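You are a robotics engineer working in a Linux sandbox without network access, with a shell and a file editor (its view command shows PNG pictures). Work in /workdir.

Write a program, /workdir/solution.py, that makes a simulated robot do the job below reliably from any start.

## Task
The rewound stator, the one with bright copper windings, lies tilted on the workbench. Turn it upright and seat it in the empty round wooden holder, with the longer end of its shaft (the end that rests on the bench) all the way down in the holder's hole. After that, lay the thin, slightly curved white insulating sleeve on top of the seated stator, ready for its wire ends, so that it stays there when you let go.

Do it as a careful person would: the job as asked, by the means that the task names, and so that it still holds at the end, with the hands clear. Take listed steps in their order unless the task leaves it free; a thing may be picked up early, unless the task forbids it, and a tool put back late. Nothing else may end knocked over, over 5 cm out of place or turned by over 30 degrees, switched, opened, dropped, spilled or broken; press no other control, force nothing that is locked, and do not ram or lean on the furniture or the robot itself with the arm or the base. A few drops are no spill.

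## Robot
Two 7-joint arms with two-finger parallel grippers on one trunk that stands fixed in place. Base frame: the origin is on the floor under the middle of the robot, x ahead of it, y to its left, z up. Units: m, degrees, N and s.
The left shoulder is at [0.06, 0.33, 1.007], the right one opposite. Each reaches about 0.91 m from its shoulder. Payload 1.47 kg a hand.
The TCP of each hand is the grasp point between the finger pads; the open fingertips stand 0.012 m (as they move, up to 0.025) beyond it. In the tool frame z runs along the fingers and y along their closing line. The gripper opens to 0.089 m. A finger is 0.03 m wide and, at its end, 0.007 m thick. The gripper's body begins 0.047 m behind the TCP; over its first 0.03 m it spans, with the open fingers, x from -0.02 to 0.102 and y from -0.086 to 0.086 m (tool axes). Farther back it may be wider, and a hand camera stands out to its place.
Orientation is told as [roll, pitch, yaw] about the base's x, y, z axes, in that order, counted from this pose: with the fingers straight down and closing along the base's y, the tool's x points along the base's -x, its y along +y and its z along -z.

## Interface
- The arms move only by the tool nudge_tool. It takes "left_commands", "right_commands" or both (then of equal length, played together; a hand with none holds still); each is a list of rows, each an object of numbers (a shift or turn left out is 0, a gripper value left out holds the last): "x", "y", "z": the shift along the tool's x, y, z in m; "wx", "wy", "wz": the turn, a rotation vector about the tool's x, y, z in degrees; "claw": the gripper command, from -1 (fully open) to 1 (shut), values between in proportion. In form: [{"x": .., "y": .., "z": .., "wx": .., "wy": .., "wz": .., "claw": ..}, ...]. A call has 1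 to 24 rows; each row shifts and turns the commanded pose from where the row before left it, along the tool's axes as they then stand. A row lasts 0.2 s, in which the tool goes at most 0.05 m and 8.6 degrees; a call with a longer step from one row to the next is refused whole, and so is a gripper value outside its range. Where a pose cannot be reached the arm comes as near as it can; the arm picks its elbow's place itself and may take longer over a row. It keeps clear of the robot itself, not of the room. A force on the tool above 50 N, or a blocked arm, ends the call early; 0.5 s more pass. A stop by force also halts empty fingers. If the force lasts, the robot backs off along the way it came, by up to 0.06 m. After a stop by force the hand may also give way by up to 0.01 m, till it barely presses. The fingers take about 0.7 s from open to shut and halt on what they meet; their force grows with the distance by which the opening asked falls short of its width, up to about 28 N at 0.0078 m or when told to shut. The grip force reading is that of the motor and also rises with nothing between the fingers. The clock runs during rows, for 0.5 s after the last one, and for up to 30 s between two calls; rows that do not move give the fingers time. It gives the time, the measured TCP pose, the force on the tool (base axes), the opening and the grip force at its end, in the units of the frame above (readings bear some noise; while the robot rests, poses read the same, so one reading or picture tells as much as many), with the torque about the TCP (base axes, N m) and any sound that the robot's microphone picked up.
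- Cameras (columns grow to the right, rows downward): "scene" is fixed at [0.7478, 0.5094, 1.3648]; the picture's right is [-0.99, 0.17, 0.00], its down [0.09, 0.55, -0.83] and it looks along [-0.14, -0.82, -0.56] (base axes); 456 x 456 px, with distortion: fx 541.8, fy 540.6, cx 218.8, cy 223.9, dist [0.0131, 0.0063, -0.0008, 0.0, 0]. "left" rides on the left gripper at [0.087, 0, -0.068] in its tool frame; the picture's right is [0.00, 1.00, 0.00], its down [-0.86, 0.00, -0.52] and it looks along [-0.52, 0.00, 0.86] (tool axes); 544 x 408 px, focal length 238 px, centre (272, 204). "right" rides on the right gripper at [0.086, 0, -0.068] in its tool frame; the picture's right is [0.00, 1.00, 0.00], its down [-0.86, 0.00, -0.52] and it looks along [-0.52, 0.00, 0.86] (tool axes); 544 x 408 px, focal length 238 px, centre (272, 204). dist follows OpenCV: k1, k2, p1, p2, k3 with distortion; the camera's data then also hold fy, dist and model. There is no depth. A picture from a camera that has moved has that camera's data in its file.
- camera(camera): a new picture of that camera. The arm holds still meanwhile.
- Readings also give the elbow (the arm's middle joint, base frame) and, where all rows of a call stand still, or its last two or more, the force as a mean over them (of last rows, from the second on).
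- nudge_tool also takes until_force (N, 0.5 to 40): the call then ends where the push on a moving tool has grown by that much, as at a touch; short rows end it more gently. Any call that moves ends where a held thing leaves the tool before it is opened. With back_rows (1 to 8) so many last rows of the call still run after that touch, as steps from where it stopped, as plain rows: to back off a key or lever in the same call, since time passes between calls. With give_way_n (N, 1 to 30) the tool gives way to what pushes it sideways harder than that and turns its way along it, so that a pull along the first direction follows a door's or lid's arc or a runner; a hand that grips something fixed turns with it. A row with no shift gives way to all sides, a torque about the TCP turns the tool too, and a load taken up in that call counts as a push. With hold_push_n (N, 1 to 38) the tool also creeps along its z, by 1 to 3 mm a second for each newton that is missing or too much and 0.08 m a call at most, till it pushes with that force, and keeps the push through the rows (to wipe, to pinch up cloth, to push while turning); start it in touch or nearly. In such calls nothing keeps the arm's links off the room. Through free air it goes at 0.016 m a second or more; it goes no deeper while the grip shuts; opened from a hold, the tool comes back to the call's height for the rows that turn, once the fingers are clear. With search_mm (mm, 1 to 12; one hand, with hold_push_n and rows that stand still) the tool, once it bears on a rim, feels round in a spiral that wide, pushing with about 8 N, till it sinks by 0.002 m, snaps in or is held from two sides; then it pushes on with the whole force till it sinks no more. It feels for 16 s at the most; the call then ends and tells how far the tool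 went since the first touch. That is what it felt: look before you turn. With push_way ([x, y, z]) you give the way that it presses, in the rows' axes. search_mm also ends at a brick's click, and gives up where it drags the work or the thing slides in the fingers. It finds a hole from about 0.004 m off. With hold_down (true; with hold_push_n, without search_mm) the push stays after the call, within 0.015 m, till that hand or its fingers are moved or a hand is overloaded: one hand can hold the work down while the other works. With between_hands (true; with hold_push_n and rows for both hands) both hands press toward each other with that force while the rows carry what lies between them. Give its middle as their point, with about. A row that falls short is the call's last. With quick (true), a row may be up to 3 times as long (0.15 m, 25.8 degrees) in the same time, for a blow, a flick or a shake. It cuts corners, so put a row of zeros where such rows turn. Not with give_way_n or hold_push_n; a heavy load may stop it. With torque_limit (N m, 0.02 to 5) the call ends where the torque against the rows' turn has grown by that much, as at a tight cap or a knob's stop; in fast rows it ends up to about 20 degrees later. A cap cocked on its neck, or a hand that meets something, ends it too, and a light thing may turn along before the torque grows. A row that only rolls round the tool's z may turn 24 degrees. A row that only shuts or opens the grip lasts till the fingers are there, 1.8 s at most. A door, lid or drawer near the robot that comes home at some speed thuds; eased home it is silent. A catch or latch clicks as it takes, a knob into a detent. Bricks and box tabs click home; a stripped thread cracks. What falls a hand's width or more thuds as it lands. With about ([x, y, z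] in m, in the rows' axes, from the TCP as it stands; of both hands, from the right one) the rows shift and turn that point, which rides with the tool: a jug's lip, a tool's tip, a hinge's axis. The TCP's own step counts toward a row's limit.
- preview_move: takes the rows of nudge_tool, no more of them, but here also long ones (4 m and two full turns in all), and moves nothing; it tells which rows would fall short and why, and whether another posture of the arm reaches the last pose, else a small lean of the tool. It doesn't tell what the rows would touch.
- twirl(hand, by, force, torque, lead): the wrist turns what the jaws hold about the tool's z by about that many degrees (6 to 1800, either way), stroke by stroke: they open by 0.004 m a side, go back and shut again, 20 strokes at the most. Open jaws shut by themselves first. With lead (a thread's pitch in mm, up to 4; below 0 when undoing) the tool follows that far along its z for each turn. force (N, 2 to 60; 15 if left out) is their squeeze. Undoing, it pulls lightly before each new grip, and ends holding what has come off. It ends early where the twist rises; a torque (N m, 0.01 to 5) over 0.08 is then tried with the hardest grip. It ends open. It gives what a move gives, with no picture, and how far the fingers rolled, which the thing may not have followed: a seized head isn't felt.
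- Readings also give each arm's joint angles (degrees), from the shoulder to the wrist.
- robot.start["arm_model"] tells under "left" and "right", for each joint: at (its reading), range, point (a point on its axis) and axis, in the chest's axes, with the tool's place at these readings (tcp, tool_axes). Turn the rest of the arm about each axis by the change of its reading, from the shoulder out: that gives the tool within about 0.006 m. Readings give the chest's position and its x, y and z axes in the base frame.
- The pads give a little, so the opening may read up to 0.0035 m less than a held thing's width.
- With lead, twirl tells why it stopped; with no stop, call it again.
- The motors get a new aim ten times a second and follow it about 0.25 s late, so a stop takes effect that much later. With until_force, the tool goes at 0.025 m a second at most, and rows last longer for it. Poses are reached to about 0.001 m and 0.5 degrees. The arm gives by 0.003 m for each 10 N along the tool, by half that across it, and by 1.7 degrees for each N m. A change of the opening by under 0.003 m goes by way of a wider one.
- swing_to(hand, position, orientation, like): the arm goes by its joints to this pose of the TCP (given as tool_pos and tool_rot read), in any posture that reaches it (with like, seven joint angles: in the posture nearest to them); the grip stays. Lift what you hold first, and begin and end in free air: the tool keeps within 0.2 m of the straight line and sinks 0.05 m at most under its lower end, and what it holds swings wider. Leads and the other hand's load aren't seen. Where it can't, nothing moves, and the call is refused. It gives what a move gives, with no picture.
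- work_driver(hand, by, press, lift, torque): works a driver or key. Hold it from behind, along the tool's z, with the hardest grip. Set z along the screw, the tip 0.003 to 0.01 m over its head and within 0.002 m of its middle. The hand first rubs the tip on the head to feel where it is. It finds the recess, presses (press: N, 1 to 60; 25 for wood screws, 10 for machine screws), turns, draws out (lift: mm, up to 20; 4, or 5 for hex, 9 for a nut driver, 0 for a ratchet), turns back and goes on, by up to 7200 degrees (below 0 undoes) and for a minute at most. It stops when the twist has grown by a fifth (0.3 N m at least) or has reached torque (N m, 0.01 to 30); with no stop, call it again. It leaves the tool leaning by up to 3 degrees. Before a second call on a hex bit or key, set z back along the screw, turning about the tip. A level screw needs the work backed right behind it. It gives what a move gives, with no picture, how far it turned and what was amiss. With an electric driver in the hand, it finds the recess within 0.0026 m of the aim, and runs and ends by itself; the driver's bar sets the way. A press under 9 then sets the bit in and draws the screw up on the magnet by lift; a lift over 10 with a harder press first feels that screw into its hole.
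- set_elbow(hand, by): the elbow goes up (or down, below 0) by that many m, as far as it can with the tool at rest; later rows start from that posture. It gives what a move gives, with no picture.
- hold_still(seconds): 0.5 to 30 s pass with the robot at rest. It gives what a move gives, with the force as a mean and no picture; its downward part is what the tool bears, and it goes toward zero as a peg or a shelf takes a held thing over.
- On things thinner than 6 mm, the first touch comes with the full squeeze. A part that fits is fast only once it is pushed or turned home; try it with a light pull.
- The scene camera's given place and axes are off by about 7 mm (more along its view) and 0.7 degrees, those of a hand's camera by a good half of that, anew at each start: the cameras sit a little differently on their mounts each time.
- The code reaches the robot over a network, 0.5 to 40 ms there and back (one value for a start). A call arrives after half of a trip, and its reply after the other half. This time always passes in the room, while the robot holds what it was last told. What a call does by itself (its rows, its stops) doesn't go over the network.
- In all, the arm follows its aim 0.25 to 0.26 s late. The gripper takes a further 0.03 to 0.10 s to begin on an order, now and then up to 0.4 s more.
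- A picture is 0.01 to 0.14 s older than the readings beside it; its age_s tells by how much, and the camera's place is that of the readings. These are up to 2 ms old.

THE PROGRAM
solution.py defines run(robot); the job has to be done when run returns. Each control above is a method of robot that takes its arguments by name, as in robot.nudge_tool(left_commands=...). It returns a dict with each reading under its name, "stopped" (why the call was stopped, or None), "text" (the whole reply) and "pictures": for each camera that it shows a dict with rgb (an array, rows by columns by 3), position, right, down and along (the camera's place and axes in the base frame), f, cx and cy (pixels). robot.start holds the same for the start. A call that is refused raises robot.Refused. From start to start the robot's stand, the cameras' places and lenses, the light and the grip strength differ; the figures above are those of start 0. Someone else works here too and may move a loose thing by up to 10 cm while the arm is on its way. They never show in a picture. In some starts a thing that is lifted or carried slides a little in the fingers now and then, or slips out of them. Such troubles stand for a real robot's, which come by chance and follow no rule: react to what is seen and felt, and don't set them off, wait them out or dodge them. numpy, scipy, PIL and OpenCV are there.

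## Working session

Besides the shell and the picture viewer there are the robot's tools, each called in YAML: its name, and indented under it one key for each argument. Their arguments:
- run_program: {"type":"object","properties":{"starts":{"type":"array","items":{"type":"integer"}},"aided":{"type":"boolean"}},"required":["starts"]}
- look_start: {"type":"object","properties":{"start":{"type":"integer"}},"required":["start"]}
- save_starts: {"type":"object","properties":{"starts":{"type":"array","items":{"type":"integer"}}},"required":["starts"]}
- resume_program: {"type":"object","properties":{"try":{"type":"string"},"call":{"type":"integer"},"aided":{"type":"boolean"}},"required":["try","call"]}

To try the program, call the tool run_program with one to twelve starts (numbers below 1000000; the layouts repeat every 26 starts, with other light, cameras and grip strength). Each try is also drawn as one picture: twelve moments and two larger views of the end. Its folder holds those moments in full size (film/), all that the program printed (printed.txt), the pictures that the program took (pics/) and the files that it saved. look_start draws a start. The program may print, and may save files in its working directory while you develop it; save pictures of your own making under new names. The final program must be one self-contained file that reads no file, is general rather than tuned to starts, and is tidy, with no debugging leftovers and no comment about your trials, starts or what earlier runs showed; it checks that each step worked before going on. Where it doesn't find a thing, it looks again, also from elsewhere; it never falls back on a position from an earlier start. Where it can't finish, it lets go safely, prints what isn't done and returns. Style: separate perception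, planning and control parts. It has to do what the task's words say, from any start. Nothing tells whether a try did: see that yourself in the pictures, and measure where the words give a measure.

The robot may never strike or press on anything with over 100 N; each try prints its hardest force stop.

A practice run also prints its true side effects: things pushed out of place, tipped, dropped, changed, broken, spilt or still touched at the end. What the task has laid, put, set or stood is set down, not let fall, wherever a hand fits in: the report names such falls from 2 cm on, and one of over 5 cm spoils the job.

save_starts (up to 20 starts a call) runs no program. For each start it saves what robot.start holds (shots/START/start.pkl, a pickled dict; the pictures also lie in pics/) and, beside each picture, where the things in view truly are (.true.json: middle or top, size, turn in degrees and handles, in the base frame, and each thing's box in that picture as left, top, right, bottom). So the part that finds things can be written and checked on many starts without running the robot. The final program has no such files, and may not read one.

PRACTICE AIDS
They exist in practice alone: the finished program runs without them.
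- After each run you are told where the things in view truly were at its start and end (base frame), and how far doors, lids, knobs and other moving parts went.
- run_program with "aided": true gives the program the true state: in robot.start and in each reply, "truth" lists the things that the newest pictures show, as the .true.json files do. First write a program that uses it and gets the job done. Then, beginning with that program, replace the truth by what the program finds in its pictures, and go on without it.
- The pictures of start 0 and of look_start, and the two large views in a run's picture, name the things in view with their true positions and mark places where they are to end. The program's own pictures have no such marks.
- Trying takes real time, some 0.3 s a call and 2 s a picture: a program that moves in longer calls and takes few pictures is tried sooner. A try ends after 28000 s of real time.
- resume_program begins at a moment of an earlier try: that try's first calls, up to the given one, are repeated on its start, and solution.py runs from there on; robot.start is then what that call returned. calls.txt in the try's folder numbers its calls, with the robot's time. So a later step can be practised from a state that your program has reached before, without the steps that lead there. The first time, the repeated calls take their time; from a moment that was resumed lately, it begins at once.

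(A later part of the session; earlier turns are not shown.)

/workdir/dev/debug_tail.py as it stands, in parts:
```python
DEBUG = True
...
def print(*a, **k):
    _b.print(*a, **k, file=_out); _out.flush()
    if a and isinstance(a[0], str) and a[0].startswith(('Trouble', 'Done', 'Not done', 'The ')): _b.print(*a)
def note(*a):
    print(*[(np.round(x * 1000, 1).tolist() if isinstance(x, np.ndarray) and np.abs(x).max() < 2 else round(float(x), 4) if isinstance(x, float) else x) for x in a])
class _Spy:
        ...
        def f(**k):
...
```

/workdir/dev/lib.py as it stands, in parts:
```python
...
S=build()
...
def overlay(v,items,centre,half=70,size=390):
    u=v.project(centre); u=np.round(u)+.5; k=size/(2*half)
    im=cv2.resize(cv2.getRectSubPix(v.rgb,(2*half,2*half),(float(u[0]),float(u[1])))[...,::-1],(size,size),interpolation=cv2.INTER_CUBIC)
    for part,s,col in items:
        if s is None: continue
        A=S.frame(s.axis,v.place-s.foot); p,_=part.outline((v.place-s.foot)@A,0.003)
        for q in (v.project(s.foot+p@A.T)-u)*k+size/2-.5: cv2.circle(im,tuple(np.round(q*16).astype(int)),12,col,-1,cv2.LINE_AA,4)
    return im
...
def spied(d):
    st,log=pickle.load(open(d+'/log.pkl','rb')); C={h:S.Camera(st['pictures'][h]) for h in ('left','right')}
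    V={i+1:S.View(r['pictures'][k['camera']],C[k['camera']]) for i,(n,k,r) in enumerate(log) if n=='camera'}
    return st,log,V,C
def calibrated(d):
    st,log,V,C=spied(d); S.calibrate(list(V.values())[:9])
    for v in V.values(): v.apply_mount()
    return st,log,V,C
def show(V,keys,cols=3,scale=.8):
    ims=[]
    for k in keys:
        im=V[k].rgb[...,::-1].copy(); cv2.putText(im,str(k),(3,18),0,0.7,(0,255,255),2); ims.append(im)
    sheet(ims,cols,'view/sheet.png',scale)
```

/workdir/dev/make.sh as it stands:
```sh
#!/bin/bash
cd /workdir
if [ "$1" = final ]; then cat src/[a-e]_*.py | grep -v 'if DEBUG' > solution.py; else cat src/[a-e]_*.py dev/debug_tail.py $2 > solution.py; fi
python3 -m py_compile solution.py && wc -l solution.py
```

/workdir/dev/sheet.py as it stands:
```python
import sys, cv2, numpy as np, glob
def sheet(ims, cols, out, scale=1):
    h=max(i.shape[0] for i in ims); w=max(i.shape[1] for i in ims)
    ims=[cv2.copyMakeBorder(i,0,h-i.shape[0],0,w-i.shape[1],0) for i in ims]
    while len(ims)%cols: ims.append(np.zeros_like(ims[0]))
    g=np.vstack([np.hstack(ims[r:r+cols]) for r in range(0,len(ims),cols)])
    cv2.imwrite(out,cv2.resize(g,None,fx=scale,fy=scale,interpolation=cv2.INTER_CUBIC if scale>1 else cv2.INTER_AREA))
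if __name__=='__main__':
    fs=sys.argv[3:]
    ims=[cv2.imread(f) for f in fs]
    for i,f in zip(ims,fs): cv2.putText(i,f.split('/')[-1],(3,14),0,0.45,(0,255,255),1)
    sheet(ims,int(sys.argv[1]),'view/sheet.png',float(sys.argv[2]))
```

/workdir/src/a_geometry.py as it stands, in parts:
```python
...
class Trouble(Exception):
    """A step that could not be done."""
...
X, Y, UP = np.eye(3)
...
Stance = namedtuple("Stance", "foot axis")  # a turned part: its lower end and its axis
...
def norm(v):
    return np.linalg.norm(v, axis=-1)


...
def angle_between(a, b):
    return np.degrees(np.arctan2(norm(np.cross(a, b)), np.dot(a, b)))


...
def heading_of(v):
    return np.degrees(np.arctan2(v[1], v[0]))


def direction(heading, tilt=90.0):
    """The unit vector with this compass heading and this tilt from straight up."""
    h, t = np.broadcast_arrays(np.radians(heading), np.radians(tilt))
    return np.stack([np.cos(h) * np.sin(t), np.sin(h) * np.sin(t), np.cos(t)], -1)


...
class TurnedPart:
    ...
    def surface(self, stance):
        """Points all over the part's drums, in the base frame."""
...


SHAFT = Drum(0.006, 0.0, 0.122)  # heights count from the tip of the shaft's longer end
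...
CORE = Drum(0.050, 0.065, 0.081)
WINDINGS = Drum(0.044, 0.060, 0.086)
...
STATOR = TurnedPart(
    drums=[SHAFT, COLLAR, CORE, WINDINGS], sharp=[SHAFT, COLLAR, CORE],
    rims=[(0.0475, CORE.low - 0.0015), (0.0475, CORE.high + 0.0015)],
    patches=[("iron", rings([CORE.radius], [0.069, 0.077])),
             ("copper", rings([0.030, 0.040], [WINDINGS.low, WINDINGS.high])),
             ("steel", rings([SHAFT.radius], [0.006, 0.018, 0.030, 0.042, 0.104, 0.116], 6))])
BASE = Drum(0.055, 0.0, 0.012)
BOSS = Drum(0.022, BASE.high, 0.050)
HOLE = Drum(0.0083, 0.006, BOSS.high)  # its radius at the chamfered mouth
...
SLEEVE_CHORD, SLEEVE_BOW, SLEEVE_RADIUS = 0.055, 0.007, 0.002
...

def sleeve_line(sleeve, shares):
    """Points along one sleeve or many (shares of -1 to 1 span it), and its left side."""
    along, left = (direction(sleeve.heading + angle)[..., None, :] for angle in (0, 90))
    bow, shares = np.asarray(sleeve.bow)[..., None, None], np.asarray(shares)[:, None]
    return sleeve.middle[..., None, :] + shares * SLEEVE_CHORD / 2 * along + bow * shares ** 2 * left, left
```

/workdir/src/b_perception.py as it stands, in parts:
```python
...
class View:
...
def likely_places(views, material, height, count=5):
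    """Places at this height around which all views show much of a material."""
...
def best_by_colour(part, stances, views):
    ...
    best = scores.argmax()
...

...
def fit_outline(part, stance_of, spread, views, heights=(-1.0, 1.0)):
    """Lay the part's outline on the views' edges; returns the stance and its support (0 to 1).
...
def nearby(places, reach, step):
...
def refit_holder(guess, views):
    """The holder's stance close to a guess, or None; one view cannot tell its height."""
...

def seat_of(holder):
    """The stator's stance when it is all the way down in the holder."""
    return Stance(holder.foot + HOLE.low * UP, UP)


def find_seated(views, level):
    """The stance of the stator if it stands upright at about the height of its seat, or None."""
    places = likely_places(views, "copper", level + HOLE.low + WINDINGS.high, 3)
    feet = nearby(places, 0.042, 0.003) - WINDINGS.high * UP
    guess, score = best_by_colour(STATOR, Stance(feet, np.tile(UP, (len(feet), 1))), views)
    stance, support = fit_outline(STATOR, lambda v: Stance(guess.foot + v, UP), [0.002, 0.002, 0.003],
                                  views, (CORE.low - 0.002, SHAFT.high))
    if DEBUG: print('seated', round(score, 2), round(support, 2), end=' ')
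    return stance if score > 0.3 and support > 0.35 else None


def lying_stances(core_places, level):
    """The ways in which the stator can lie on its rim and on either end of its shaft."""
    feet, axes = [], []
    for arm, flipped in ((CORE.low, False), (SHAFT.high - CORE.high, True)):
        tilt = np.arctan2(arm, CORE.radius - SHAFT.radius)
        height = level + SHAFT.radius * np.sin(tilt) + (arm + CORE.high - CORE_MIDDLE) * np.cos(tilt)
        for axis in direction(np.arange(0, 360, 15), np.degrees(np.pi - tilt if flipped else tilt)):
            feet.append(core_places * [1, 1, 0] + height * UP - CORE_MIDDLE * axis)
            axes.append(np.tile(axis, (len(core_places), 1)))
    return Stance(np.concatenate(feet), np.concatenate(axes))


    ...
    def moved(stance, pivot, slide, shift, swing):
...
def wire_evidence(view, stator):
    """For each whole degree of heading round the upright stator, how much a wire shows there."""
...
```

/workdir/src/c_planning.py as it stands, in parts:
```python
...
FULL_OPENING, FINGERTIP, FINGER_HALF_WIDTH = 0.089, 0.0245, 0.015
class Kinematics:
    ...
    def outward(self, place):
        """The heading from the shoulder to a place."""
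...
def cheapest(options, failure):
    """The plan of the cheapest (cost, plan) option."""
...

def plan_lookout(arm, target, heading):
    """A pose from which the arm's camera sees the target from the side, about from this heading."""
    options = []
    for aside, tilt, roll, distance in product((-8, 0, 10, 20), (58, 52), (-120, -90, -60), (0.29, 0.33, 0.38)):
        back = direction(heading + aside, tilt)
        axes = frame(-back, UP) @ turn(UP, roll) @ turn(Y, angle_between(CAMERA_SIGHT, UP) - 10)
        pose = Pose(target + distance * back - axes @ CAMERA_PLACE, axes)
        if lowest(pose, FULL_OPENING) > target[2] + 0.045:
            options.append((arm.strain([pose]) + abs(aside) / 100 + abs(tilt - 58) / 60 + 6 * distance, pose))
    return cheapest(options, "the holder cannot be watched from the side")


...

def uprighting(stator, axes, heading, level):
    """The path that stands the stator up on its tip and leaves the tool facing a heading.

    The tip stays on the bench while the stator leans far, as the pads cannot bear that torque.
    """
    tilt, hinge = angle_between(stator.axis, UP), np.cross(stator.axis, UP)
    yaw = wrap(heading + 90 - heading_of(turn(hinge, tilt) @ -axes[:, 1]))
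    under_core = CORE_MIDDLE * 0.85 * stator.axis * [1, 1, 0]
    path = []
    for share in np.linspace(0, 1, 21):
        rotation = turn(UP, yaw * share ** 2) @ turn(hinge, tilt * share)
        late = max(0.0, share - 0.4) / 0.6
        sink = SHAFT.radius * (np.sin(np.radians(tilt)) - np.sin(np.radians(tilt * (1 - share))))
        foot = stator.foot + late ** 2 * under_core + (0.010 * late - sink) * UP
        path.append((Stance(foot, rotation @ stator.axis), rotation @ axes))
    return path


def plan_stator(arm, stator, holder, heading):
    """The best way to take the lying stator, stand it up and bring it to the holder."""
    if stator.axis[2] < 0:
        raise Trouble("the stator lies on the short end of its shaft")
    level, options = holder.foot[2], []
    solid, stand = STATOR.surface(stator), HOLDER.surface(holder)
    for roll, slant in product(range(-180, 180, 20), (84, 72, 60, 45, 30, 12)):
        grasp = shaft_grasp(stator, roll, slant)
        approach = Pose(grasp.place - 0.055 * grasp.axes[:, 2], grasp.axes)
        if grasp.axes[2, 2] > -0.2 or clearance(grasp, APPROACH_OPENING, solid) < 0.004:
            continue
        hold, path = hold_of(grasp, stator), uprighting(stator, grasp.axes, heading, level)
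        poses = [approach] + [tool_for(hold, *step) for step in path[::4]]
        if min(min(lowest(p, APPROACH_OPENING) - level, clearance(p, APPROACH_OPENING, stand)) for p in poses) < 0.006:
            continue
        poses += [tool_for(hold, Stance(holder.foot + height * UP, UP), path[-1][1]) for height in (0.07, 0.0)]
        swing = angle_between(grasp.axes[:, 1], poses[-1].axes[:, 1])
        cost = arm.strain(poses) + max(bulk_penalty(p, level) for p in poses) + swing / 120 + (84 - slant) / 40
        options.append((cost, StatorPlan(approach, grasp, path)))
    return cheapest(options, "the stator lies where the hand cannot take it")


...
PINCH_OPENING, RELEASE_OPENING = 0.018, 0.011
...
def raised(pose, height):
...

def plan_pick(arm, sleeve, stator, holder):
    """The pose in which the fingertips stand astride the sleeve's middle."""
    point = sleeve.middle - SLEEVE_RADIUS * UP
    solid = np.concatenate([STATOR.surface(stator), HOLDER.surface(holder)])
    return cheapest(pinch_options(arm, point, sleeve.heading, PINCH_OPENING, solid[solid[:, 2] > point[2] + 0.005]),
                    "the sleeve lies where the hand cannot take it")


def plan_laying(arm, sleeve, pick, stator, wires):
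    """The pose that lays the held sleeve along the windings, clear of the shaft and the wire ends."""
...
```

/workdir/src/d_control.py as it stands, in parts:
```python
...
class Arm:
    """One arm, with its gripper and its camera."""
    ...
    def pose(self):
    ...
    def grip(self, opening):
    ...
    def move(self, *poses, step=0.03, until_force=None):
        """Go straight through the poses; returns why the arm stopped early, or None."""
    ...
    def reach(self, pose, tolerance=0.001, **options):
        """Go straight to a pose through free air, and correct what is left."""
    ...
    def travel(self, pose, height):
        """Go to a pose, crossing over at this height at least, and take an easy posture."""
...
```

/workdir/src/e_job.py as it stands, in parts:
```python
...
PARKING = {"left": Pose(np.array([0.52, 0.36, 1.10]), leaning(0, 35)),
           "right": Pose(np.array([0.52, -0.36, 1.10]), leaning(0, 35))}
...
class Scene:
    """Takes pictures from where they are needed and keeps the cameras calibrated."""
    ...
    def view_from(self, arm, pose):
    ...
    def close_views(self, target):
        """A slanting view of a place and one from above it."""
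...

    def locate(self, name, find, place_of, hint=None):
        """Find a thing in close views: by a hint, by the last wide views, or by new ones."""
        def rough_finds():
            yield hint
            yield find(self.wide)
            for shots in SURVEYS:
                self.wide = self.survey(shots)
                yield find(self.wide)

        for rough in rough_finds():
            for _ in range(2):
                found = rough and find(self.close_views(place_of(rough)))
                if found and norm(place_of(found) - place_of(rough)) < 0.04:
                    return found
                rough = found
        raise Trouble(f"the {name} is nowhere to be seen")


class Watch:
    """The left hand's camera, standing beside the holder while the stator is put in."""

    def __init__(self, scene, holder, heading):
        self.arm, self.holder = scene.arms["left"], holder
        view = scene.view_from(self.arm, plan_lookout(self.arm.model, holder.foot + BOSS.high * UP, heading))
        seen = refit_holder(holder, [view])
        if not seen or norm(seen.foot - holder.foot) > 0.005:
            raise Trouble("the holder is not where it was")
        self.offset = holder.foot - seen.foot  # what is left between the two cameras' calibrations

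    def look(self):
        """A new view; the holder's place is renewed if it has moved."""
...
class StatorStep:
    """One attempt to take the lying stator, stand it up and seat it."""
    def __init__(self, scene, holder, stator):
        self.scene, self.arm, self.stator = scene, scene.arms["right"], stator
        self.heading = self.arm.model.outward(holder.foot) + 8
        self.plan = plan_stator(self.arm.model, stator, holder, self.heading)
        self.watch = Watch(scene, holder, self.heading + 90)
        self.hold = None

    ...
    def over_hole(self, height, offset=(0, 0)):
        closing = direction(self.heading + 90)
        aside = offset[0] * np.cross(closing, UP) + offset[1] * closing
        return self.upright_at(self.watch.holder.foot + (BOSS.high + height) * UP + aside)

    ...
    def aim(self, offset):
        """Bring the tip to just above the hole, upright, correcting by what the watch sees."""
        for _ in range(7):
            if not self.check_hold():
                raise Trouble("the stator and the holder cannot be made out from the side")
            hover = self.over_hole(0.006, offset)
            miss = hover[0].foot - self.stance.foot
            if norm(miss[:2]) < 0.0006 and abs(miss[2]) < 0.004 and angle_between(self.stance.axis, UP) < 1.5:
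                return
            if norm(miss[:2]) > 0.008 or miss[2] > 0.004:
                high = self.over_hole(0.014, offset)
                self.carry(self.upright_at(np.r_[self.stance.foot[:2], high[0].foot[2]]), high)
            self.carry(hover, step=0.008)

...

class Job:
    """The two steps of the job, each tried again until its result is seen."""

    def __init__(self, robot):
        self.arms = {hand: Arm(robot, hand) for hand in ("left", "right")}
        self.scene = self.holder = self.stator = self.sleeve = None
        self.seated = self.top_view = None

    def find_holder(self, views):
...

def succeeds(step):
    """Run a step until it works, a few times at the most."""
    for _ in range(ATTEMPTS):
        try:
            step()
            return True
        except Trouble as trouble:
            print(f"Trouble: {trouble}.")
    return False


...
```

```bash
cd /workdir; sed -n '/still/,$p' runs/015_start3/out.txt | head -48; grep -o 'seated.*' runs/015_start3/out.txt; cat > dev/v.py <<'E'
from lib import *
d=glob.glob('runs/'+sys.argv[1])[0]; st,log,V,C=spied(d); keys=[int(k) for k in sys.argv[2].split(',')] if len(sys.argv)>2 else list(V)
print(list(V)); show(V,keys,int(sys.argv[3]) if len(sys.argv)>3 else 3,float(sys.argv[4]) if len(sys.argv)>4 else .8)
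E
```

```text
# 41 camera right still 0.54 0.35 1.1 # 42 67.0 nudge r 1 [799, -278, 893] [5, 48, -2, 64, 3, 52, -6] w 0.0502 Fz 0.1 
# 43 70.1 nudge r 13 [815, -278, 838] [5, 56, -2, 59, 4, 49, -6] w 0.0502 Fz 0.2 
# 44 71.0 nudge r 2 [814, -277, 839] [5, 56, -2, 59, 4, 49, -6] w 0.0502 Fz -0.3 
# 45 72.2 nudge r 1 [814, -277, 839] [5, 56, -2, 59, 4, 49, -6] w 0.0115 Fz 1.2 
# 46 76.9 nudge r 21 [765, -287, 892] [-41, 57, 45, 111, -25, -36, -26] w 0.0115 Fz -7.6 
# 47 77.7 nudge r 1 [765, -287, 892] [-41, 57, 45, 111, -24, -36, -26] w 0.0115 Fz -7.3 
# 48 camera left holderfit 0.68 watch [775.2, -159.9, 759.2] [-0.3, 0.2, 0.0]
held 0.56 0.41 hold [-114.1, -0.0, 41.7] [958.3, 0.0, -285.7] tip [-6.5, -124.8, 11.7] axis [23.7, 6.4, 999.7]
# 49 82.5 nudge r 17 [769, -163, 948] [-21, 48, 42, 110, -3, -39, -30] w 0.0115 Fz -7.8 
# 50 83.3 nudge r 1 [769, -163, 948] [-21, 48, 42, 110, -3, -39, -30] w 0.0115 Fz -8.0 
# 51 camera left holderfit 0.66 watch [775.2, -159.9, 759.2] [0.1, 0.3, 0.0]
held 0.59 0.43 hold [-114.2, -0.0, 42.4] [958.9, 0.0, -283.7] tip [1.5, -0.5, 66.8] axis [-0.5, 2.0, 1000.0]
# 52 85.5 nudge r 3 [767, -163, 938] [-21, 49, 41, 110, -3, -40, -30] w 0.0115 Fz -6.6 
# 53 86.3 nudge r 1 [767, -163, 938] [-21, 49, 41, 110, -3, -40, -30] w 0.0115 Fz -7.6 
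# 54 camera left holderfit 0.62 watch [775.2, -159.9, 759.2] [0.1, 0.2, 0.0]
held 0.56 0.45 hold [-116.6, -0.0, 42.5] [960.6, 0.0, -277.9] tip [-0.6, -0.9, 54.9] axis [5.2, 4.2, 1000.0]
# 55 88.3 nudge r 2 [766, -163, 939] [-21, 49, 41, 110, -3, -41, -30] w 0.0115 Fz -8.0 
# 56 89.0 nudge r 1 [766, -163, 939] [-21, 49, 41, 110, -3, -41, -30] w 0.0115 Fz -7.5 
# 57 camera left holderfit 0.62 watch [775.2, -159.9, 759.2] [0.1, 0.2, 0.0]
held 0.57 0.43 hold [-114.4, -0.0, 41.8] [960.1, 0.0, -279.5] tip [-1.3, 0.1, 58.0] axis [-0.3, -0.6, 1000.0]
# 58 90.9 nudge r 2 [768, -163, 937] [-21, 50, 42, 109, -4, -40, -29] w 0.0115 Fz -7.5 
# 59 91.7 nudge r 1 [768, -163, 937] [-21, 50, 42, 109, -4, -40, -29] w 0.0115 Fz -7.7 
# 60 camera left holderfit 0.61 watch [775.2, -159.9, 759.2] [0.1, 0.3, 0.0]
held 0.55 0.42 hold [-114.7, -0.0, 42.3] [960.6, 0.0, -278.0] tip [1.2, 0.1, 55.5] axis [0.6, -3.4, 1000.0]
# 61 93.7 nudge r 2 [767, -163, 937] [-21, 49, 42, 110, -4, -41, -29] w 0.0115 Fz -7.4 
# 62 94.4 nudge r 1 [767, -163, 937] [-21, 49, 42, 110, -4, -41, -29] w 0.0115 Fz -8.4 
# 63 camera left holderfit 0.6 watch [775.2, -159.9, 759.2] [0.1, 0.3, 0.0]
held 0.57 0.42 hold [-114.7, -0.0, 41.9] [960.5, 0.0, -278.3] tip [-0.8, 0.5, 56.0] axis [0.3, -3.5, 1000.0]
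# 64 96.5 nudge r 2 [767, -163, 937] [-21, 49, 41, 110, -4, -41, -30] w 0.0115 Fz -8.1 
# 65 97.3 nudge r 1 [767, -163, 937] [-21, 49, 41, 110, -4, -41, -30] w 0.0115 Fz -8.1 
# 66 camera left holderfit 0.6 watch [775.2, -159.9, 759.2] [-0.0, 0.6, 0.0]
held 0.57 0.45 hold [-114.8, 0.0, 42.0] [959.8, 0.0, -280.6] tip [0.0, -0.4, 55.6] axis [-5.0, 3.2, 1000.0]
# 67 101.2 nudge r 11 [768, -162, 923] [-20, 52, 41, 109, -5, -42, -30] w 0.0115 Fz -7.6 
# 68 104.9 nudge r 16 [768, -162, 888] [-19, 57, 39, 107, -7, -45, -30] w 0.0115 Fz -3.7 stopped in row 15 (right hand): the force on the tool changed by as mu
bottom True 0.0006
# 69 106.4 nudge r 1 [768, -162, 888] [-19, 57, 39, 107, -7, -45, -30] w 0.05 Fz 0.0 
# 70 108.0 nudge r 5 [768, -163, 932] [-20, 50, 40, 109, -4, -41, -29] w 0.05 Fz -0.2 
# 71 108.9 nudge l 2 [661, -34, 950] [-2, 32, 41, 111, 27, -12, 26] w 0.089 Fz -0.2 
# 72 111.0 swing l 0 [520, 360, 1100] [6, -29, -9, 136, -4, 37, -1] w 0.089 Fz 0.0 
# 73 111.9 nudge l 2 [521, 359, 1101] [6, -28, -9, 136, -4, 38, -1] w 0.089 Fz -0.1 
# 74 112.8 nudge r 2 [762, -164, 949] [-21, 47, 41, 111, -4, -40, -28] w 0.05 Fz -0.2 
# 75 114.6 swing r 0 [664, -187, 979] [14, 13, -1, 134, -1, -27, 1] w 0.05 Fz 0.3 
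# 76 115.5 nudge r 2 [664, -186, 979] [14, 13, -1, 134, -1, -27, 1] w 0.05 Fz 0.1 
# 77 116.7 nudge r 1 [663, -186, 979] [14, 13, -1, 134, -1, -27, 1] w 0.0888 Fz -0.6 
# 78 camera right # 79 118.4 swing r 0 [734, -169, 967] [14, 24, -1, 100, 0, 24, 0] w 0.0888 Fz 0.0 
# 80 119.3 nudge r 2 [735, -170, 967] [13, 24, 0, 99, 1, 24, -1] w 0.0888 Fz 0.1 
# 81 camera right seated 0.43 0.53 seated [4.7, 1.0, -9.0]
Trouble: the stator is not seen all the way down in the holder.
seated 0.43 0.53 seated [4.7, 1.0, -9.0]
seated 0.41 0.52 seated [4.0, 1.2, -6.6]
seated 0.42 0.51 seated [3.6, 0.5, -7.3]
seated 0.43 0.53 seated [4.0, 0.9, -6.9]
seated 0.4 0.53 seated [4.8, 1.2, -7.6]
seated, and the sleeve is not laid on it.
```

```bash
cd /workdir; cat > dev/t11.py <<'E'
from lib import *
st,log,V,C=calibrated('runs/015_start3')
T=S.Stance(np.array([.7755,-.160,.766]),S.UP)
vs=[V[78],V[81]]
s=S.find_seated(vs,.7595); print((s.foot-T.foot)*1e3)
for h in [(0.063,1),(0,1)]:
    r,sup=S.fit_outline(S.STATOR, lambda v: S.Stance(T.foot+v,S.UP),[.002,.002,.003],vs,h); print((r.foot-T.foot)*1e3,sup)
ims=[]
for v in vs:
    ims.append(overlay(v,[(S.STATOR,s,(0,255,0))],T.foot+.07*T.axis,100,600))
    ims.append(overlay(v,[(S.STATOR,T,(255,0,0))],T.foot+.07*T.axis,100,600))
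sheet(ims,2,'view/sheet.png')
E
python3 dev/t11.py
```

```text
seated 0.42 0.53 [ 3.78  1.34 -9.07]
[ 2.76  0.58 -7.61] 0.5215102274569858
[ 2.76  0.58 -7.61] 0.5215102274569858
```

View /workdir/view/sheet.png

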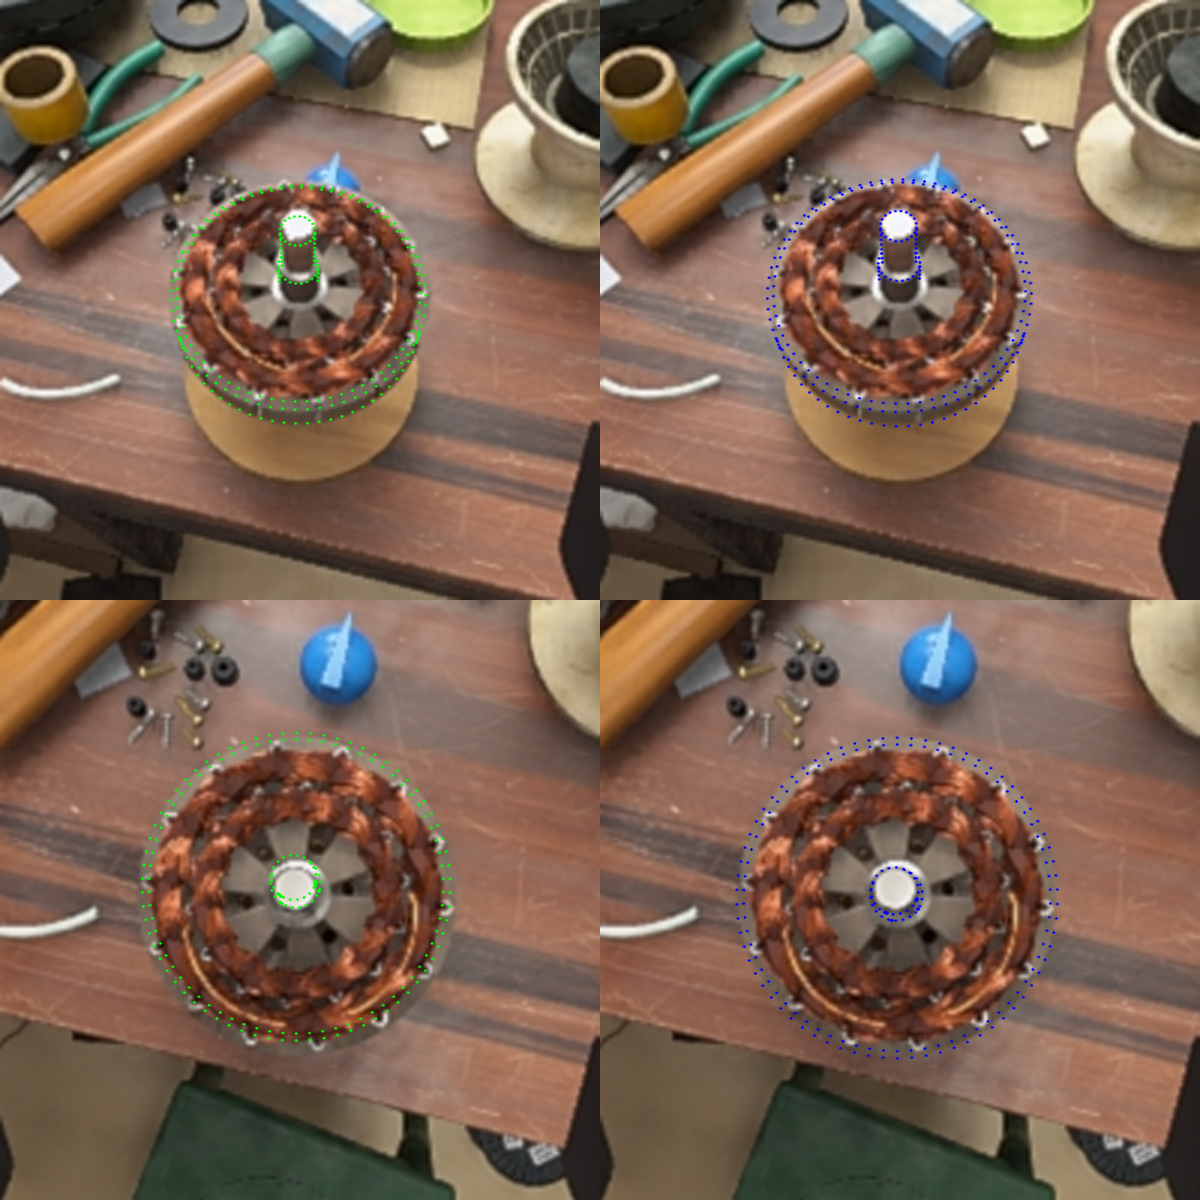

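```bash
cd /workdir; python3 - <<'E'
p='src/b_perception.py'; s=open(p).read()
a=s.index('def find_seated('); b=s.index('def lying_stances(')
s=s[:a]+'''def find_seated(views, level):
    """The stance of the stator if it stands upright, taken to be at the height of its seat, or None."""
    places = likely_places(views, "copper", level + HOLE.low + WINDINGS.high, 3)
    feet = nearby(places, 0.042, 0.003) - WINDINGS.high * UP
    guess, score = best_by_colour(STATOR, Stance(feet, np.tile(UP, (len(feet), 1))), views)
    stance, support = fit_outline(STATOR, lambda v: Stance(guess.foot + v, UP), [0.002, 0.002, 0.0], views)
    if DEBUG: print('seated', round(score, 2), round(support, 2), end=' ')
    return stance if score > 0.3 and support > 0.35 else None


def gap_under(seated, side_view):
    """How far the upright stator stands above the height of its seat, as seen from the side."""
    fits = [fit_outline(STATOR, lambda v: Stance(seated.foot + gap * UP + v, UP), [0.0005, 0.0005, 0.003],
                        [side_view], (CORE.low - 0.002, SHAFT.high)) for gap in np.arange(0, 0.04, 0.008)]
    stance, _ = max(fits, key=lambda fit: fit[1])
    if DEBUG: print('gap', [(round((f.foot[2] - seated.foot[2]) * 1000, 1), round(s, 2)) for f, s in fits], end=' ')
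    return stance.foot[2] - seated.foot[2]


'''+s[b:]
open(p,'w').write(s)

p='src/e_job.py'; s=open(p).read()
a=s.index('class Job:'); b=s.index('def succeeds(')
s=s[:a]+'''class SleeveStep:
    """One attempt to pinch the sleeve and lay it on the seated stator."""

    def __init__(self, scene, sleeve, stator, wires):
        self.scene, self.arm = scene, scene.arms["right"]
        self.sleeve, self.stator, self.wires = sleeve, stator, wires
        self.pick = None

    def run(self):
        self.close_in()
        try:
            self.take()
            self.lay()
        except Trouble:
            self.put_back()
            raise
        finally:
            self.arm.grip(RELEASE_OPENING)
            self.arm.move(raised(self.arm.pose, 0.045), step=0.008)

    @property
    def holding(self):
        return 0.5 * SLEEVE_RADIUS < self.arm.opening < 3 * SLEEVE_RADIUS

    def check_pinch(self):
        if not self.holding:
            raise Trouble("the sleeve is not between the fingers")

    def close_in(self):
        """Bring the hand over the sleeve, following it if it has been moved."""
        for _ in range(3):
            self.pick = plan_pick(self.arm.model, self.sleeve, self.stator)
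            view = self.scene.view_from(self.arm, raised(self.pick, 0.05))
            seen = find_sleeve([view], self.sleeve.middle[2], self.sleeve.middle)
            if not seen:
                break
            shift = seen.middle - self.sleeve.middle
            if DEBUG: note('sleeve', self.sleeve.middle, 'seen', shift)
            if abs(shift @ direction(seen.heading + 90)) < 0.003 and norm(shift) < 0.008:
                return
            self.sleeve = seen
        raise Trouble("the sleeve is not where it was")

    def touch_down(self, pose):
        """Lower the hand to about this pose until it meets something; returns whether it did."""
        self.arm.reach(raised(pose, 0.010), step=0.012)
        return bool(self.arm.move(raised(pose, -0.008), step=0.0015, until_force=3))

    def take(self):
        self.arm.grip(PINCH_OPENING)
        self.touch_down(self.pick)
        self.arm.grip(0.0)
        if DEBUG: note('pinch', self.arm.pose.place - self.pick.place, self.arm.opening)
        self.check_pinch()

    def carry_over(self, pose):
        """Carry the sleeve straight up and across, so that it stays above the bench."""
        height = self.stator.foot[2] + SHAFT.high + FINGERTIP + 0.008
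        for way in (self.arm.pose, pose):
            self.arm.reach(raised(way, height - way.place[2]), 0.003, step=0.015)
            self.check_pinch()

    def lay(self):
        """Bring the sleeve over the stator, following that if it has been moved, and set it down."""
        for _ in range(3):
            place = plan_laying(self.arm.model, self.sleeve, self.pick, self.stator, self.wires)
            if DEBUG: note('lay at', place.place - self.stator.foot, heading_of(place.place - self.stator.foot), 'lean', angle_between(place.axes[:, 2], -UP), (self.wires[::20] * 1000).round())
            self.carry_over(place)
            seen = find_seated([self.arm.look()], self.scene.level)
            if DEBUG: note('before laying', seen and seen.foot - self.stator.foot)
            if not seen or norm(seen.foot - self.stator.foot) < 0.006:
                break
            self.stator = seen
        touched = self.touch_down(place)
        if DEBUG: note('laid', self.arm.pose.place - place.place, self.arm.opening)
        if not touched:
            raise Trouble("the top of the stator is not where it was")

    def put_back(self):
        """Lay a sleeve that is still held back where it was taken."""
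        if self.holding:
            self.carry_over(self.pick)
            self.touch_down(self.pick)


class Job:
    """The two steps of the job, each of which can be tried again until its result is seen."""

    def __init__(self, robot):
        self.arms = {hand: Arm(robot, hand) for hand in ("left", "right")}
        self.scene = self.holder = self.stator = self.sleeve = None
        self.seated = self.top_views = None

    def find_holder(self, views):
        return find_holder(views, self.scene.level)

    def find_stator(self, views):
        return find_stator(views, self.scene.level)

    def find_sleeve(self, views):
        """The sleeve on the bench or, failing that, on something low."""
        heights = self.scene.level + SLEEVE_RADIUS + np.array([0.0, BASE.high, 0.025])
        return next(filter(None, (find_sleeve(views, height) for height in heights)), None)

    def stator_stands(self):
        """Look at the holder's place from above: does the stator stand upright there?"""
        seat = self.seated or seat_of(self.holder)
        self.top_views = self.scene.close_views(seat.foot + WINDINGS.high * UP)
        found = find_seated(self.top_views, self.scene.level)
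        if DEBUG: note('stands', found and found.foot - seat.foot)
        self.seated = found or self.seated
        return found is not None

    def stator_is_seated(self):
        if not self.stator_stands():
            return False
        return gap_under(self.seated, self.scene.side_view(self.seated.foot)) < 0.005

    def seat_stator(self):
        self.scene = self.scene or Scene(self.arms)
        if self.stator and self.stator_is_seated():
            return
        self.holder = self.scene.locate("empty holder", self.find_holder, mouth_of, self.holder)
        self.scene.level = self.holder.foot[2]
        self.stator = self.scene.locate("stator", self.find_stator, core_of, self.stator)
        if DEBUG: note('holder', self.holder.foot, 'stator', self.stator.foot + 0.061 * self.stator.axis, heading_of(self.stator.axis), angle_between(self.stator.axis, UP))
        step = StatorStep(self.scene, self.holder, self.stator)
        try:
            step.run()
        finally:
            self.holder, self.seated = step.watch.holder, None
        if not self.stator_is_seated():
            raise Trouble("the stator is not seen all the way down in the holder")

    def sleeve_is_laid(self):
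        """Look at the stator from above: does the sleeve lie on it?"""
        if not self.stator_stands():
            raise Trouble("the stator is no longer seen in the holder")
        top = self.seated.foot + (WINDINGS.high + SLEEVE_RADIUS) * UP
        sleeve = find_sleeve(self.top_views, top[2], top, CORE.radius)
        if DEBUG: note('sleeve on top', sleeve and sleeve.middle - top)
        return sleeve is not None and norm(sleeve.middle - top) < WINDINGS.radius

    def lay_sleeve(self):
        if self.sleeve and self.sleeve_is_laid():
            return
        wires = wire_evidence(self.top_views[-1], self.seated)
        self.sleeve = self.scene.locate("sleeve", self.find_sleeve, lambda s: s.middle, self.sleeve)
        SleeveStep(self.scene, self.sleeve, self.seated, wires).run()
        if not self.sleeve_is_laid():
            raise Trouble("the sleeve is not seen on top of the stator")

    def clear_hands(self):
        for hand, arm in self.arms.items():
            try:
                arm.travel(PARKING[hand], self.scene.free_height if self.scene else 1.0)
            except Trouble as trouble:
                print(f"The {hand} hand is not parked: {trouble}.")


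'''+s[b:]
s=s.replace('''    def locate(self''','''    def side_view(self, foot):
        """The left hand's view of the holder's place, along the right hand's closing line."""
        arm, heading = self.arms["left"], working_heading(self.arms["right"].model, foot) + 90
        return self.view_from(arm, plan_lookout(arm.model, np.r_[foot[:2], self.level + BOSS.high], heading))

    def locate(self''')
s=s.replace('''    def __init__(self, scene, holder, heading):
        self.arm, self.holder = scene.arms["left"], holder
        view = scene.view_from(self.arm, plan_lookout(self.arm.model, holder.foot + BOSS.high * UP, heading))
        seen = refit_holder(holder, [view])
''','''    def __init__(self, scene, holder):
        self.arm, self.holder = scene.arms["left"], holder
        seen = refit_holder(holder, [scene.side_view(holder.foot)])
''')
s=s.replace("self.heading = self.arm.model.outward(holder.foot) + 8","self.heading = working_heading(self.arm.model, holder.foot)")
s=s.replace("Watch(scene, holder, self.heading + 90)","Watch(scene, holder)")
s=s.replace("self.watch.holder.foot + (BOSS.high + height) * UP + aside","mouth_of(self.watch.holder) + height * UP + aside")
s=s.replace("for _ in range(7):\n            if not self.check_hold","for _ in range(6):\n            if not self.check_hold").replace("norm(miss[:2]) < 0.0006","norm(miss[:2]) < 0.0008")
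open(p,'w').write(s)

p='src/a_geometry.py'; s=open(p).read()
s=s.replace('''def sleeve_line(''','''def mouth_of(holder):
    return holder.foot + HOLE.high * UP


def seat_of(holder):
    """The stator's stance when it is all the way down in the holder."""
    return Stance(holder.foot + HOLE.low * UP, UP)


def sleeve_line(''')
open(p,'w').write(s)
p='src/b_perception.py'; s=open(p).read()
a=s.index('def seat_of('); b=s.index('def find_seated(')
s=s[:a]+s[b:]
open(p,'w').write(s)

p='src/c_planning.py'; s=open(p).read()
s=s.replace('''def plan_lookout(''','''def working_heading(arm, place):
    """The way in which the fingers point while they hold the stator over a place."""
    return arm.outward(place) + 8


def plan_lookout(''')
s=s.replace("def plan_pick(arm, sleeve, stator, holder):","def plan_pick(arm, sleeve, stator):")
s=s.replace("HOLDER.surface(holder)])\n    return cheapest(pinch","HOLDER.surface(Stance(stator.foot - HOLE.low * UP, UP))])\n    return cheapest(pinch")
s=s.replace("def uprighting(stator, axes, heading, level):","def uprighting(stator, axes, heading):").replace("uprighting(stator, grasp.axes, heading, level)","uprighting(stator, grasp.axes, heading)")
open(p,'w').write(s)
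E
dev/make.sh
```

```text
1438 solution.py
```

run_program:
  starts: [3,13]

```text
start 3: the program ran to its end; ended at 184 s after 111 calls; force stops 0; side effects: none; picture: runs/016_start3/film.png
truly, at the start (base frame, m): rewound stator middle [0.768, -0.284, 0.799], turned 98.0 degrees; right stator holder hole top [0.775, -0.16, 0.766], turned -90.0 degrees; curved glass sleeve middle [0.739, -0.051, 0.762]
truly, at the end (base frame, m): rewound stator middle [0.775, -0.16, 0.827], turned 111.0 degrees; right stator holder hole top [0.775, -0.16, 0.766], turned -90.0 degrees; curved glass sleeve middle [0.794, -0.13, 0.856]; taped mixer shell middle [0.78, 0.251, 0.805], turned -90.0 degrees; green screwdriver middle [0.789, -0.428, 0.768], turned 43.0 degrees; combination pliers middle [0.788, -0.475, 0.768], turned -98.0 degrees
truly, parts that move: paper press lever turns from 0 (shut) to 31 (open) degrees: -0 at the start, -0 to -0 on the way, -0 at the end; red wire stripper handle turns from 10 (shut) to -14 (open) degrees: 0 at the start, 0 to 0 on the way, 0 at the end; grey motor shaft turns from 0 (shut) to 360 (open) degrees: 0.1 at the start, 0.1 to 0.1 on the way, 0.1 at the end; cream motor shaft turns from 0 (shut) to 360 (open) degrees: -0 at the start, -0 to -0 on the way, -0 at the end; fan stand spindle turns from 0 (shut) to 360 (open) degrees: -0 at the start, -0 to -0 on the way, -0 at the end; green long-nose pliers handle turns from 2 (shut) to -22 (open) degrees: -0 at the start, -0 to -0 on the way, -0 at the end; combination pliers handle turns from -1 (shut) to 28 (open) degrees: -0 at the start, -0 to -0 on the way, -0 at the end; speed switch stem turns from 0 (shut) to 135 (open) degrees: 0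 at the start, 0 to 0 on the way, 0 at the end
Done: the stator is seated and the sleeve lies on top of it.

start 13: the program ran to its end; ended at 359 s after 241 calls; force stops 0; side effects: none; picture: runs/016_start13/film.png
truly, at the start (base frame, m): rewound stator middle [0.768, -0.234, 0.799], turned 98.0 degrees; right stator holder hole top [0.775, -0.11, 0.766], turned -90.0 degrees; curved glass sleeve middle [0.739, 0.0, 0.762]
truly, at the end (base frame, m): rewound stator middle [0.776, -0.11, 0.827], turned -157.0 degrees; right stator holder hole top [0.775, -0.11, 0.766], turned -90.0 degrees; curved glass sleeve middle [0.757, -0.096, 0.855]; taped mixer shell middle [0.78, 0.301, 0.805], turned -90.0 degrees; green screwdriver middle [0.789, -0.378, 0.768], turned 43.0 degrees; combination pliers middle [0.788, -0.425, 0.768], turned -98.0 degrees; combination pliers handle middle [0.801, -0.45, 0.768], turned to -0.0 degrees (shut -1.0, open 28.0); left stator wire end middle [0.811, -0.112, 0.867]
truly, parts that move: combination pliers handle turns from -1 (shut) to 28 (open) degrees: -0 at the start, -0 to -0 on the way, -0 at the end; paper press lever turns from 0 (shut) to 31 (open) degrees: -0 at the start, -0 to -0 on the way, -0 at the end; red wire stripper handle turns from 10 (shut) to -14 (open) degrees: 0 at the start, 0 to 0 on the way, 0 at the end; grey motor shaft turns from 0 (shut) to 360 (open) degrees: 0.1 at the start, 0.1 to 0.1 on the way, 0.1 at the end; fan stand spindle turns from 0 (shut) to 360 (open) degrees: -0 at the start, -0 to -0 on the way, -0 at the end; green long-nose pliers handle turns from 2 (shut) to -22 (open) degrees: -0 at the start, -0 to -0 on the way, -0 at the end;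 speed switch stem turns from 0 (shut) to 135 (open) degrees: 0 at the start, 0 to 0 on the way, 0 at the end
Trouble: the stator slipped out of the fingers.
Trouble: the stator slipped out of the fingers.
Trouble: the sleeve is not between the fingers.
Done: the stator is seated and the sleeve lies on top of it.
```

View /workdir/runs/016_start13/film.png

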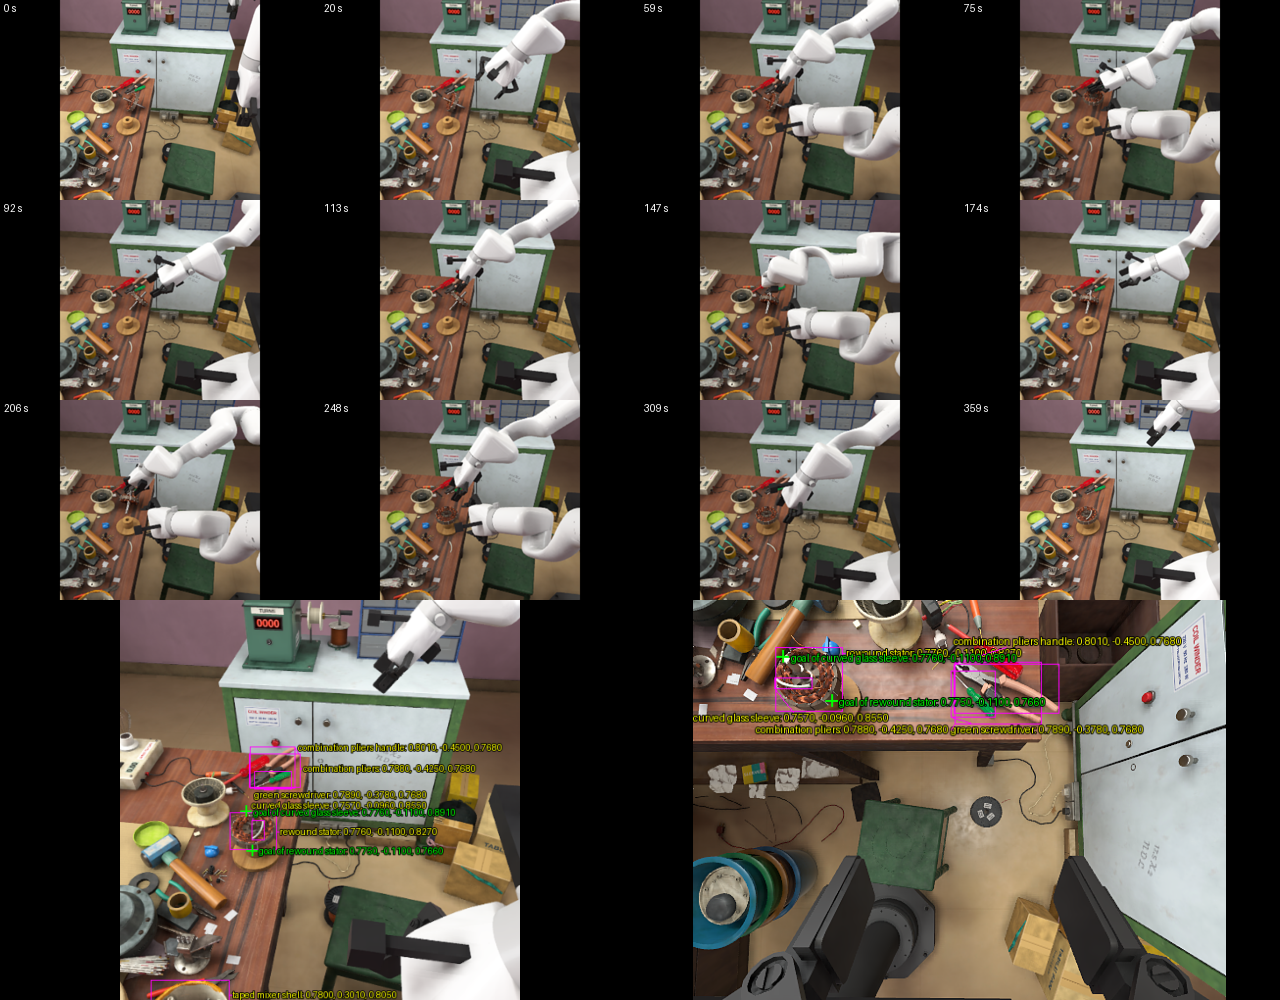

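```bash
cd /workdir; cat > dev/o.sh <<'E'
#!/bin/bash
# notes only
sed -E 's/# [0-9]+ [0-9.]+ (nudge|swing) [lr] [0-9]+ \[[^]]*\] \[[^]]*\] w [0-9.-]+ Fz [0-9.-]+ *//; s/camera //; s/the force on the tool changed by.*/force/' /workdir/runs/$1/out.txt | grep -v '^ *$'
E
chmod +x dev/o.sh; dev/o.sh 016_start3 | tail -22; echo ======; dev/o.sh 016_start13
```

```text
# 52 left holderfit 0.65 watch [775.6, -159.7, 758.5] [0.0, 0.3, 0.0]
held 0.56 0.43 hold [-115.2, 0.0, 41.9] [960.8, 0.0, -277.2] tip [0.1, -1.0, 66.1] axis [-0.4, 1.4, 1000.0]
# 55 left holderfit 0.62 watch [775.6, -159.7, 758.5] [0.1, 0.3, 0.0]
held 0.56 0.41 hold [-117.3, 0.0, 42.1] [961.5, 0.0, -274.7] tip [0.2, -0.7, 54.5] axis [1.8, 2.8, 1000.0]
stopped in row 16 (right hand): force
bottom True -0.0013
# 67 right 
# 70 right seated 0.4 0.48 stands [0.6, -1.0, 0.0]
# 73 left gap [(np.float64(-0.8), np.float64(0.5)), (np.float64(0.0), np.float64(0.49)), (np.float64(24.2), np.float64(0.36)), (np.float64(24.7), np.float64(0.37)), (np.float64(24.2), np.float64(0.36))] sleeve 0.64 
# 79 right 
# 83 right sleeve 0.73 
# 87 right sleeve 0.87 sleeve [738.1, -51.2, 763.1] seen [0.6, -0.3, 0.0]
stopped in row 8 (right hand): force
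pinch [0.4, -0.1, 1.1] 0.0032
lay at [8.6, 33.2, 113.6] 75.487 lean 20.0 [ 0.  0.  0.  0.  0.  0.  1. 40. 37. 12.  0.  3. 10. 27.  1.  0.  0.  0.]
# 94 right seated 0.37 0.49 before laying [-1.2, 0.0, 0.0]
stopped in row 8 (right hand): force
laid [0.1, 0.3, 4.7] 0.0026
# 104 right 
# 107 right seated 0.39 0.47 stands [0.3, -1.4, 0.0]
sleeve 0.76 sleeve on top [20.2, 30.2, 1.8]
Done: the stator is seated and the sleeve lies on top of it.
======
# 5 left 
# 8 left 
# 13 right 
# 16 right 
# 19 right holder 0.7 holderfit 0.71 
# 22 right 
# 26 right holder 0.7 holderfit 0.72 stator 0.46 fit 0.43 0.43 fit 0.43 0.41 
# 30 right 
# 34 right stator 0.52 fit 0.49 0.5 fit 0.49 0.43 holder [775.6, -110.9, 760.7] stator [769.5, -234.6, 800.0] 8.2361 55.905
# 37 left holderfit 0.68 
# 41 right still 0.57 0.35 0.7 
# 47 left holderfit 0.66 watch [775.6, -110.9, 760.7] [-0.2, 0.0, 0.0]
held 0.52 0.43 hold [-114.0, -0.0, 49.3] [934.7, 0.0, -355.5] tip [-1.3, -121.6, 6.7] axis [-43.1, -15.9, 998.9]
stopped in row 10 (right hand): the held thing left the tool; the comm
Trouble: the stator slipped out of the fingers.
# 57 right 
# 60 right seated 0.22 0.31 stands None
# 63 right 
# 67 right holder 0.69 holderfit 0.73 
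# 71 right 
# 75 right stator 0.49 fit 0.54 0.54 fit 0.54 0.51 
# 79 right 
# 83 right stator 0.51 fit 0.55 0.43 fit 0.55 0.55 holder [776.2, -110.9, 759.5] stator [754.4, -254.7, 798.5] -136.1708 55.905
# 86 left holderfit 0.68 
# 90 right still 0.52 0.37 1.5 
stopped in row 16 (right hand): the held thing left the tool; the comm
Trouble: the stator slipped out of the fingers.
# 105 right 
# 108 right seated 0.28 0.26 stands None
# 111 right 
# 115 right holder 0.68 holderfit 0.71 
# 119 right 
# 123 right stator 0.52 fit 0.55 0.44 fit 0.55 0.42 
# 127 right 
# 131 right stator 0.47 fit 0.55 0.48 fit 0.55 0.5 holder [775.8, -111.1, 760.9] stator [798.5, -240.0, 799.0] -95.7663 55.905
# 134 left holderfit 0.69 
# 138 right still 0.51 0.4 0.8 
# 147 left holderfit 0.69 watch [775.8, -111.1, 760.9] [-0.2, -0.1, 0.0]
held 0.51 0.44 hold [-104.2, -0.0, 63.8] [883.0, 0.0, -469.4] tip [20.2, -131.1, 11.0] axis [36.7, 12.1, 999.3]
# 150 left holderfit 0.65 watch [775.8, -111.1, 760.9] [-0.1, 0.1, 0.0]
held 0.49 0.45 hold [-106.6, -0.0, 66.2] [875.1, -0.0, -483.9] tip [-0.2, -0.4, 65.2] axis [-18.5, -3.3, 999.8]
# 153 left holderfit 0.6 watch [775.8, -111.1, 760.9] [-0.1, 0.0, 0.0]
held 0.5 0.44 hold [-106.3, 0.0, 65.3] [878.9, -0.0, -477.1] tip [-0.8, 0.0, 56.4] axis [8.4, 2.9, 1000.0]
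stopped in row 16 (right hand): force
bottom True -0.0011
# 165 right 
# 168 right seated 0.41 0.46 stands [1.2, -0.8, 0.0]
# 171 left gap [(np.float64(-3.4), np.float64(0.51)), (np.float64(-3.2), np.float64(0.51)), (np.float64(9.1), np.float64(0.36)), (np.float64(22.2), np.float64(0.36)), (np.float64(33.5), np.float64(0.34))] sleeve 0.63 
# 177 right 
# 181 right sleeve 0.75 
# 186 right sleeve 0.86 sleeve [738.1, -1.3, 763.9] seen [0.8, 0.9, 0.0]
stopped in row 10 (right hand): force
pinch [0.4, 0.1, 1.8] 0.0017
lay at [-25.0, 23.5, 112.2] 136.8488 lean 14.0 [37.  0.  0.  0.  0.  0.  0.  0.  0.  0.  0.  2.  0.  0.  0.  0.  0.  0.]
right hand out of reach, approached as far as the arm can: row 3 (row 3: the arm is stretched; short by 0.008 
Trouble: the sleeve is not between the fingers.
# 200 right 
# 203 right seated 0.39 0.46 stands [0.2, 0.1, 0.0]
sleeve 0.44 sleeve on top None
# 206 right 
# 210 right sleeve 0.75 
# 215 right sleeve 0.77 sleeve [733.7, -1.3, 763.8] seen [1.0, 0.4, 0.0]
stopped in row 8 (right hand): force
pinch [-0.2, 0.4, 2.0] 0.002
lay at [-32.0, 12.7, 111.5] 158.3074 lean 10.0 [6. 0. 0. 0. 0. 0. 1. 1. 0. 0. 0. 1. 0. 1. 0. 0. 0. 0.]
# 224 right seated 0.35 0.47 before laying [0.2, 2.0, 0.0]
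stopped in row 8 (right hand): force
laid [0.4, -0.4, 3.8] 0.0015
# 234 right 
# 237 right seated 0.36 0.42 stands [2.7, 2.0, 0.0]
sleeve 0.87 sleeve on top [-23.7, 13.0, 1.1]
Done: the stator is seated and the sleeve lies on top of it.
```

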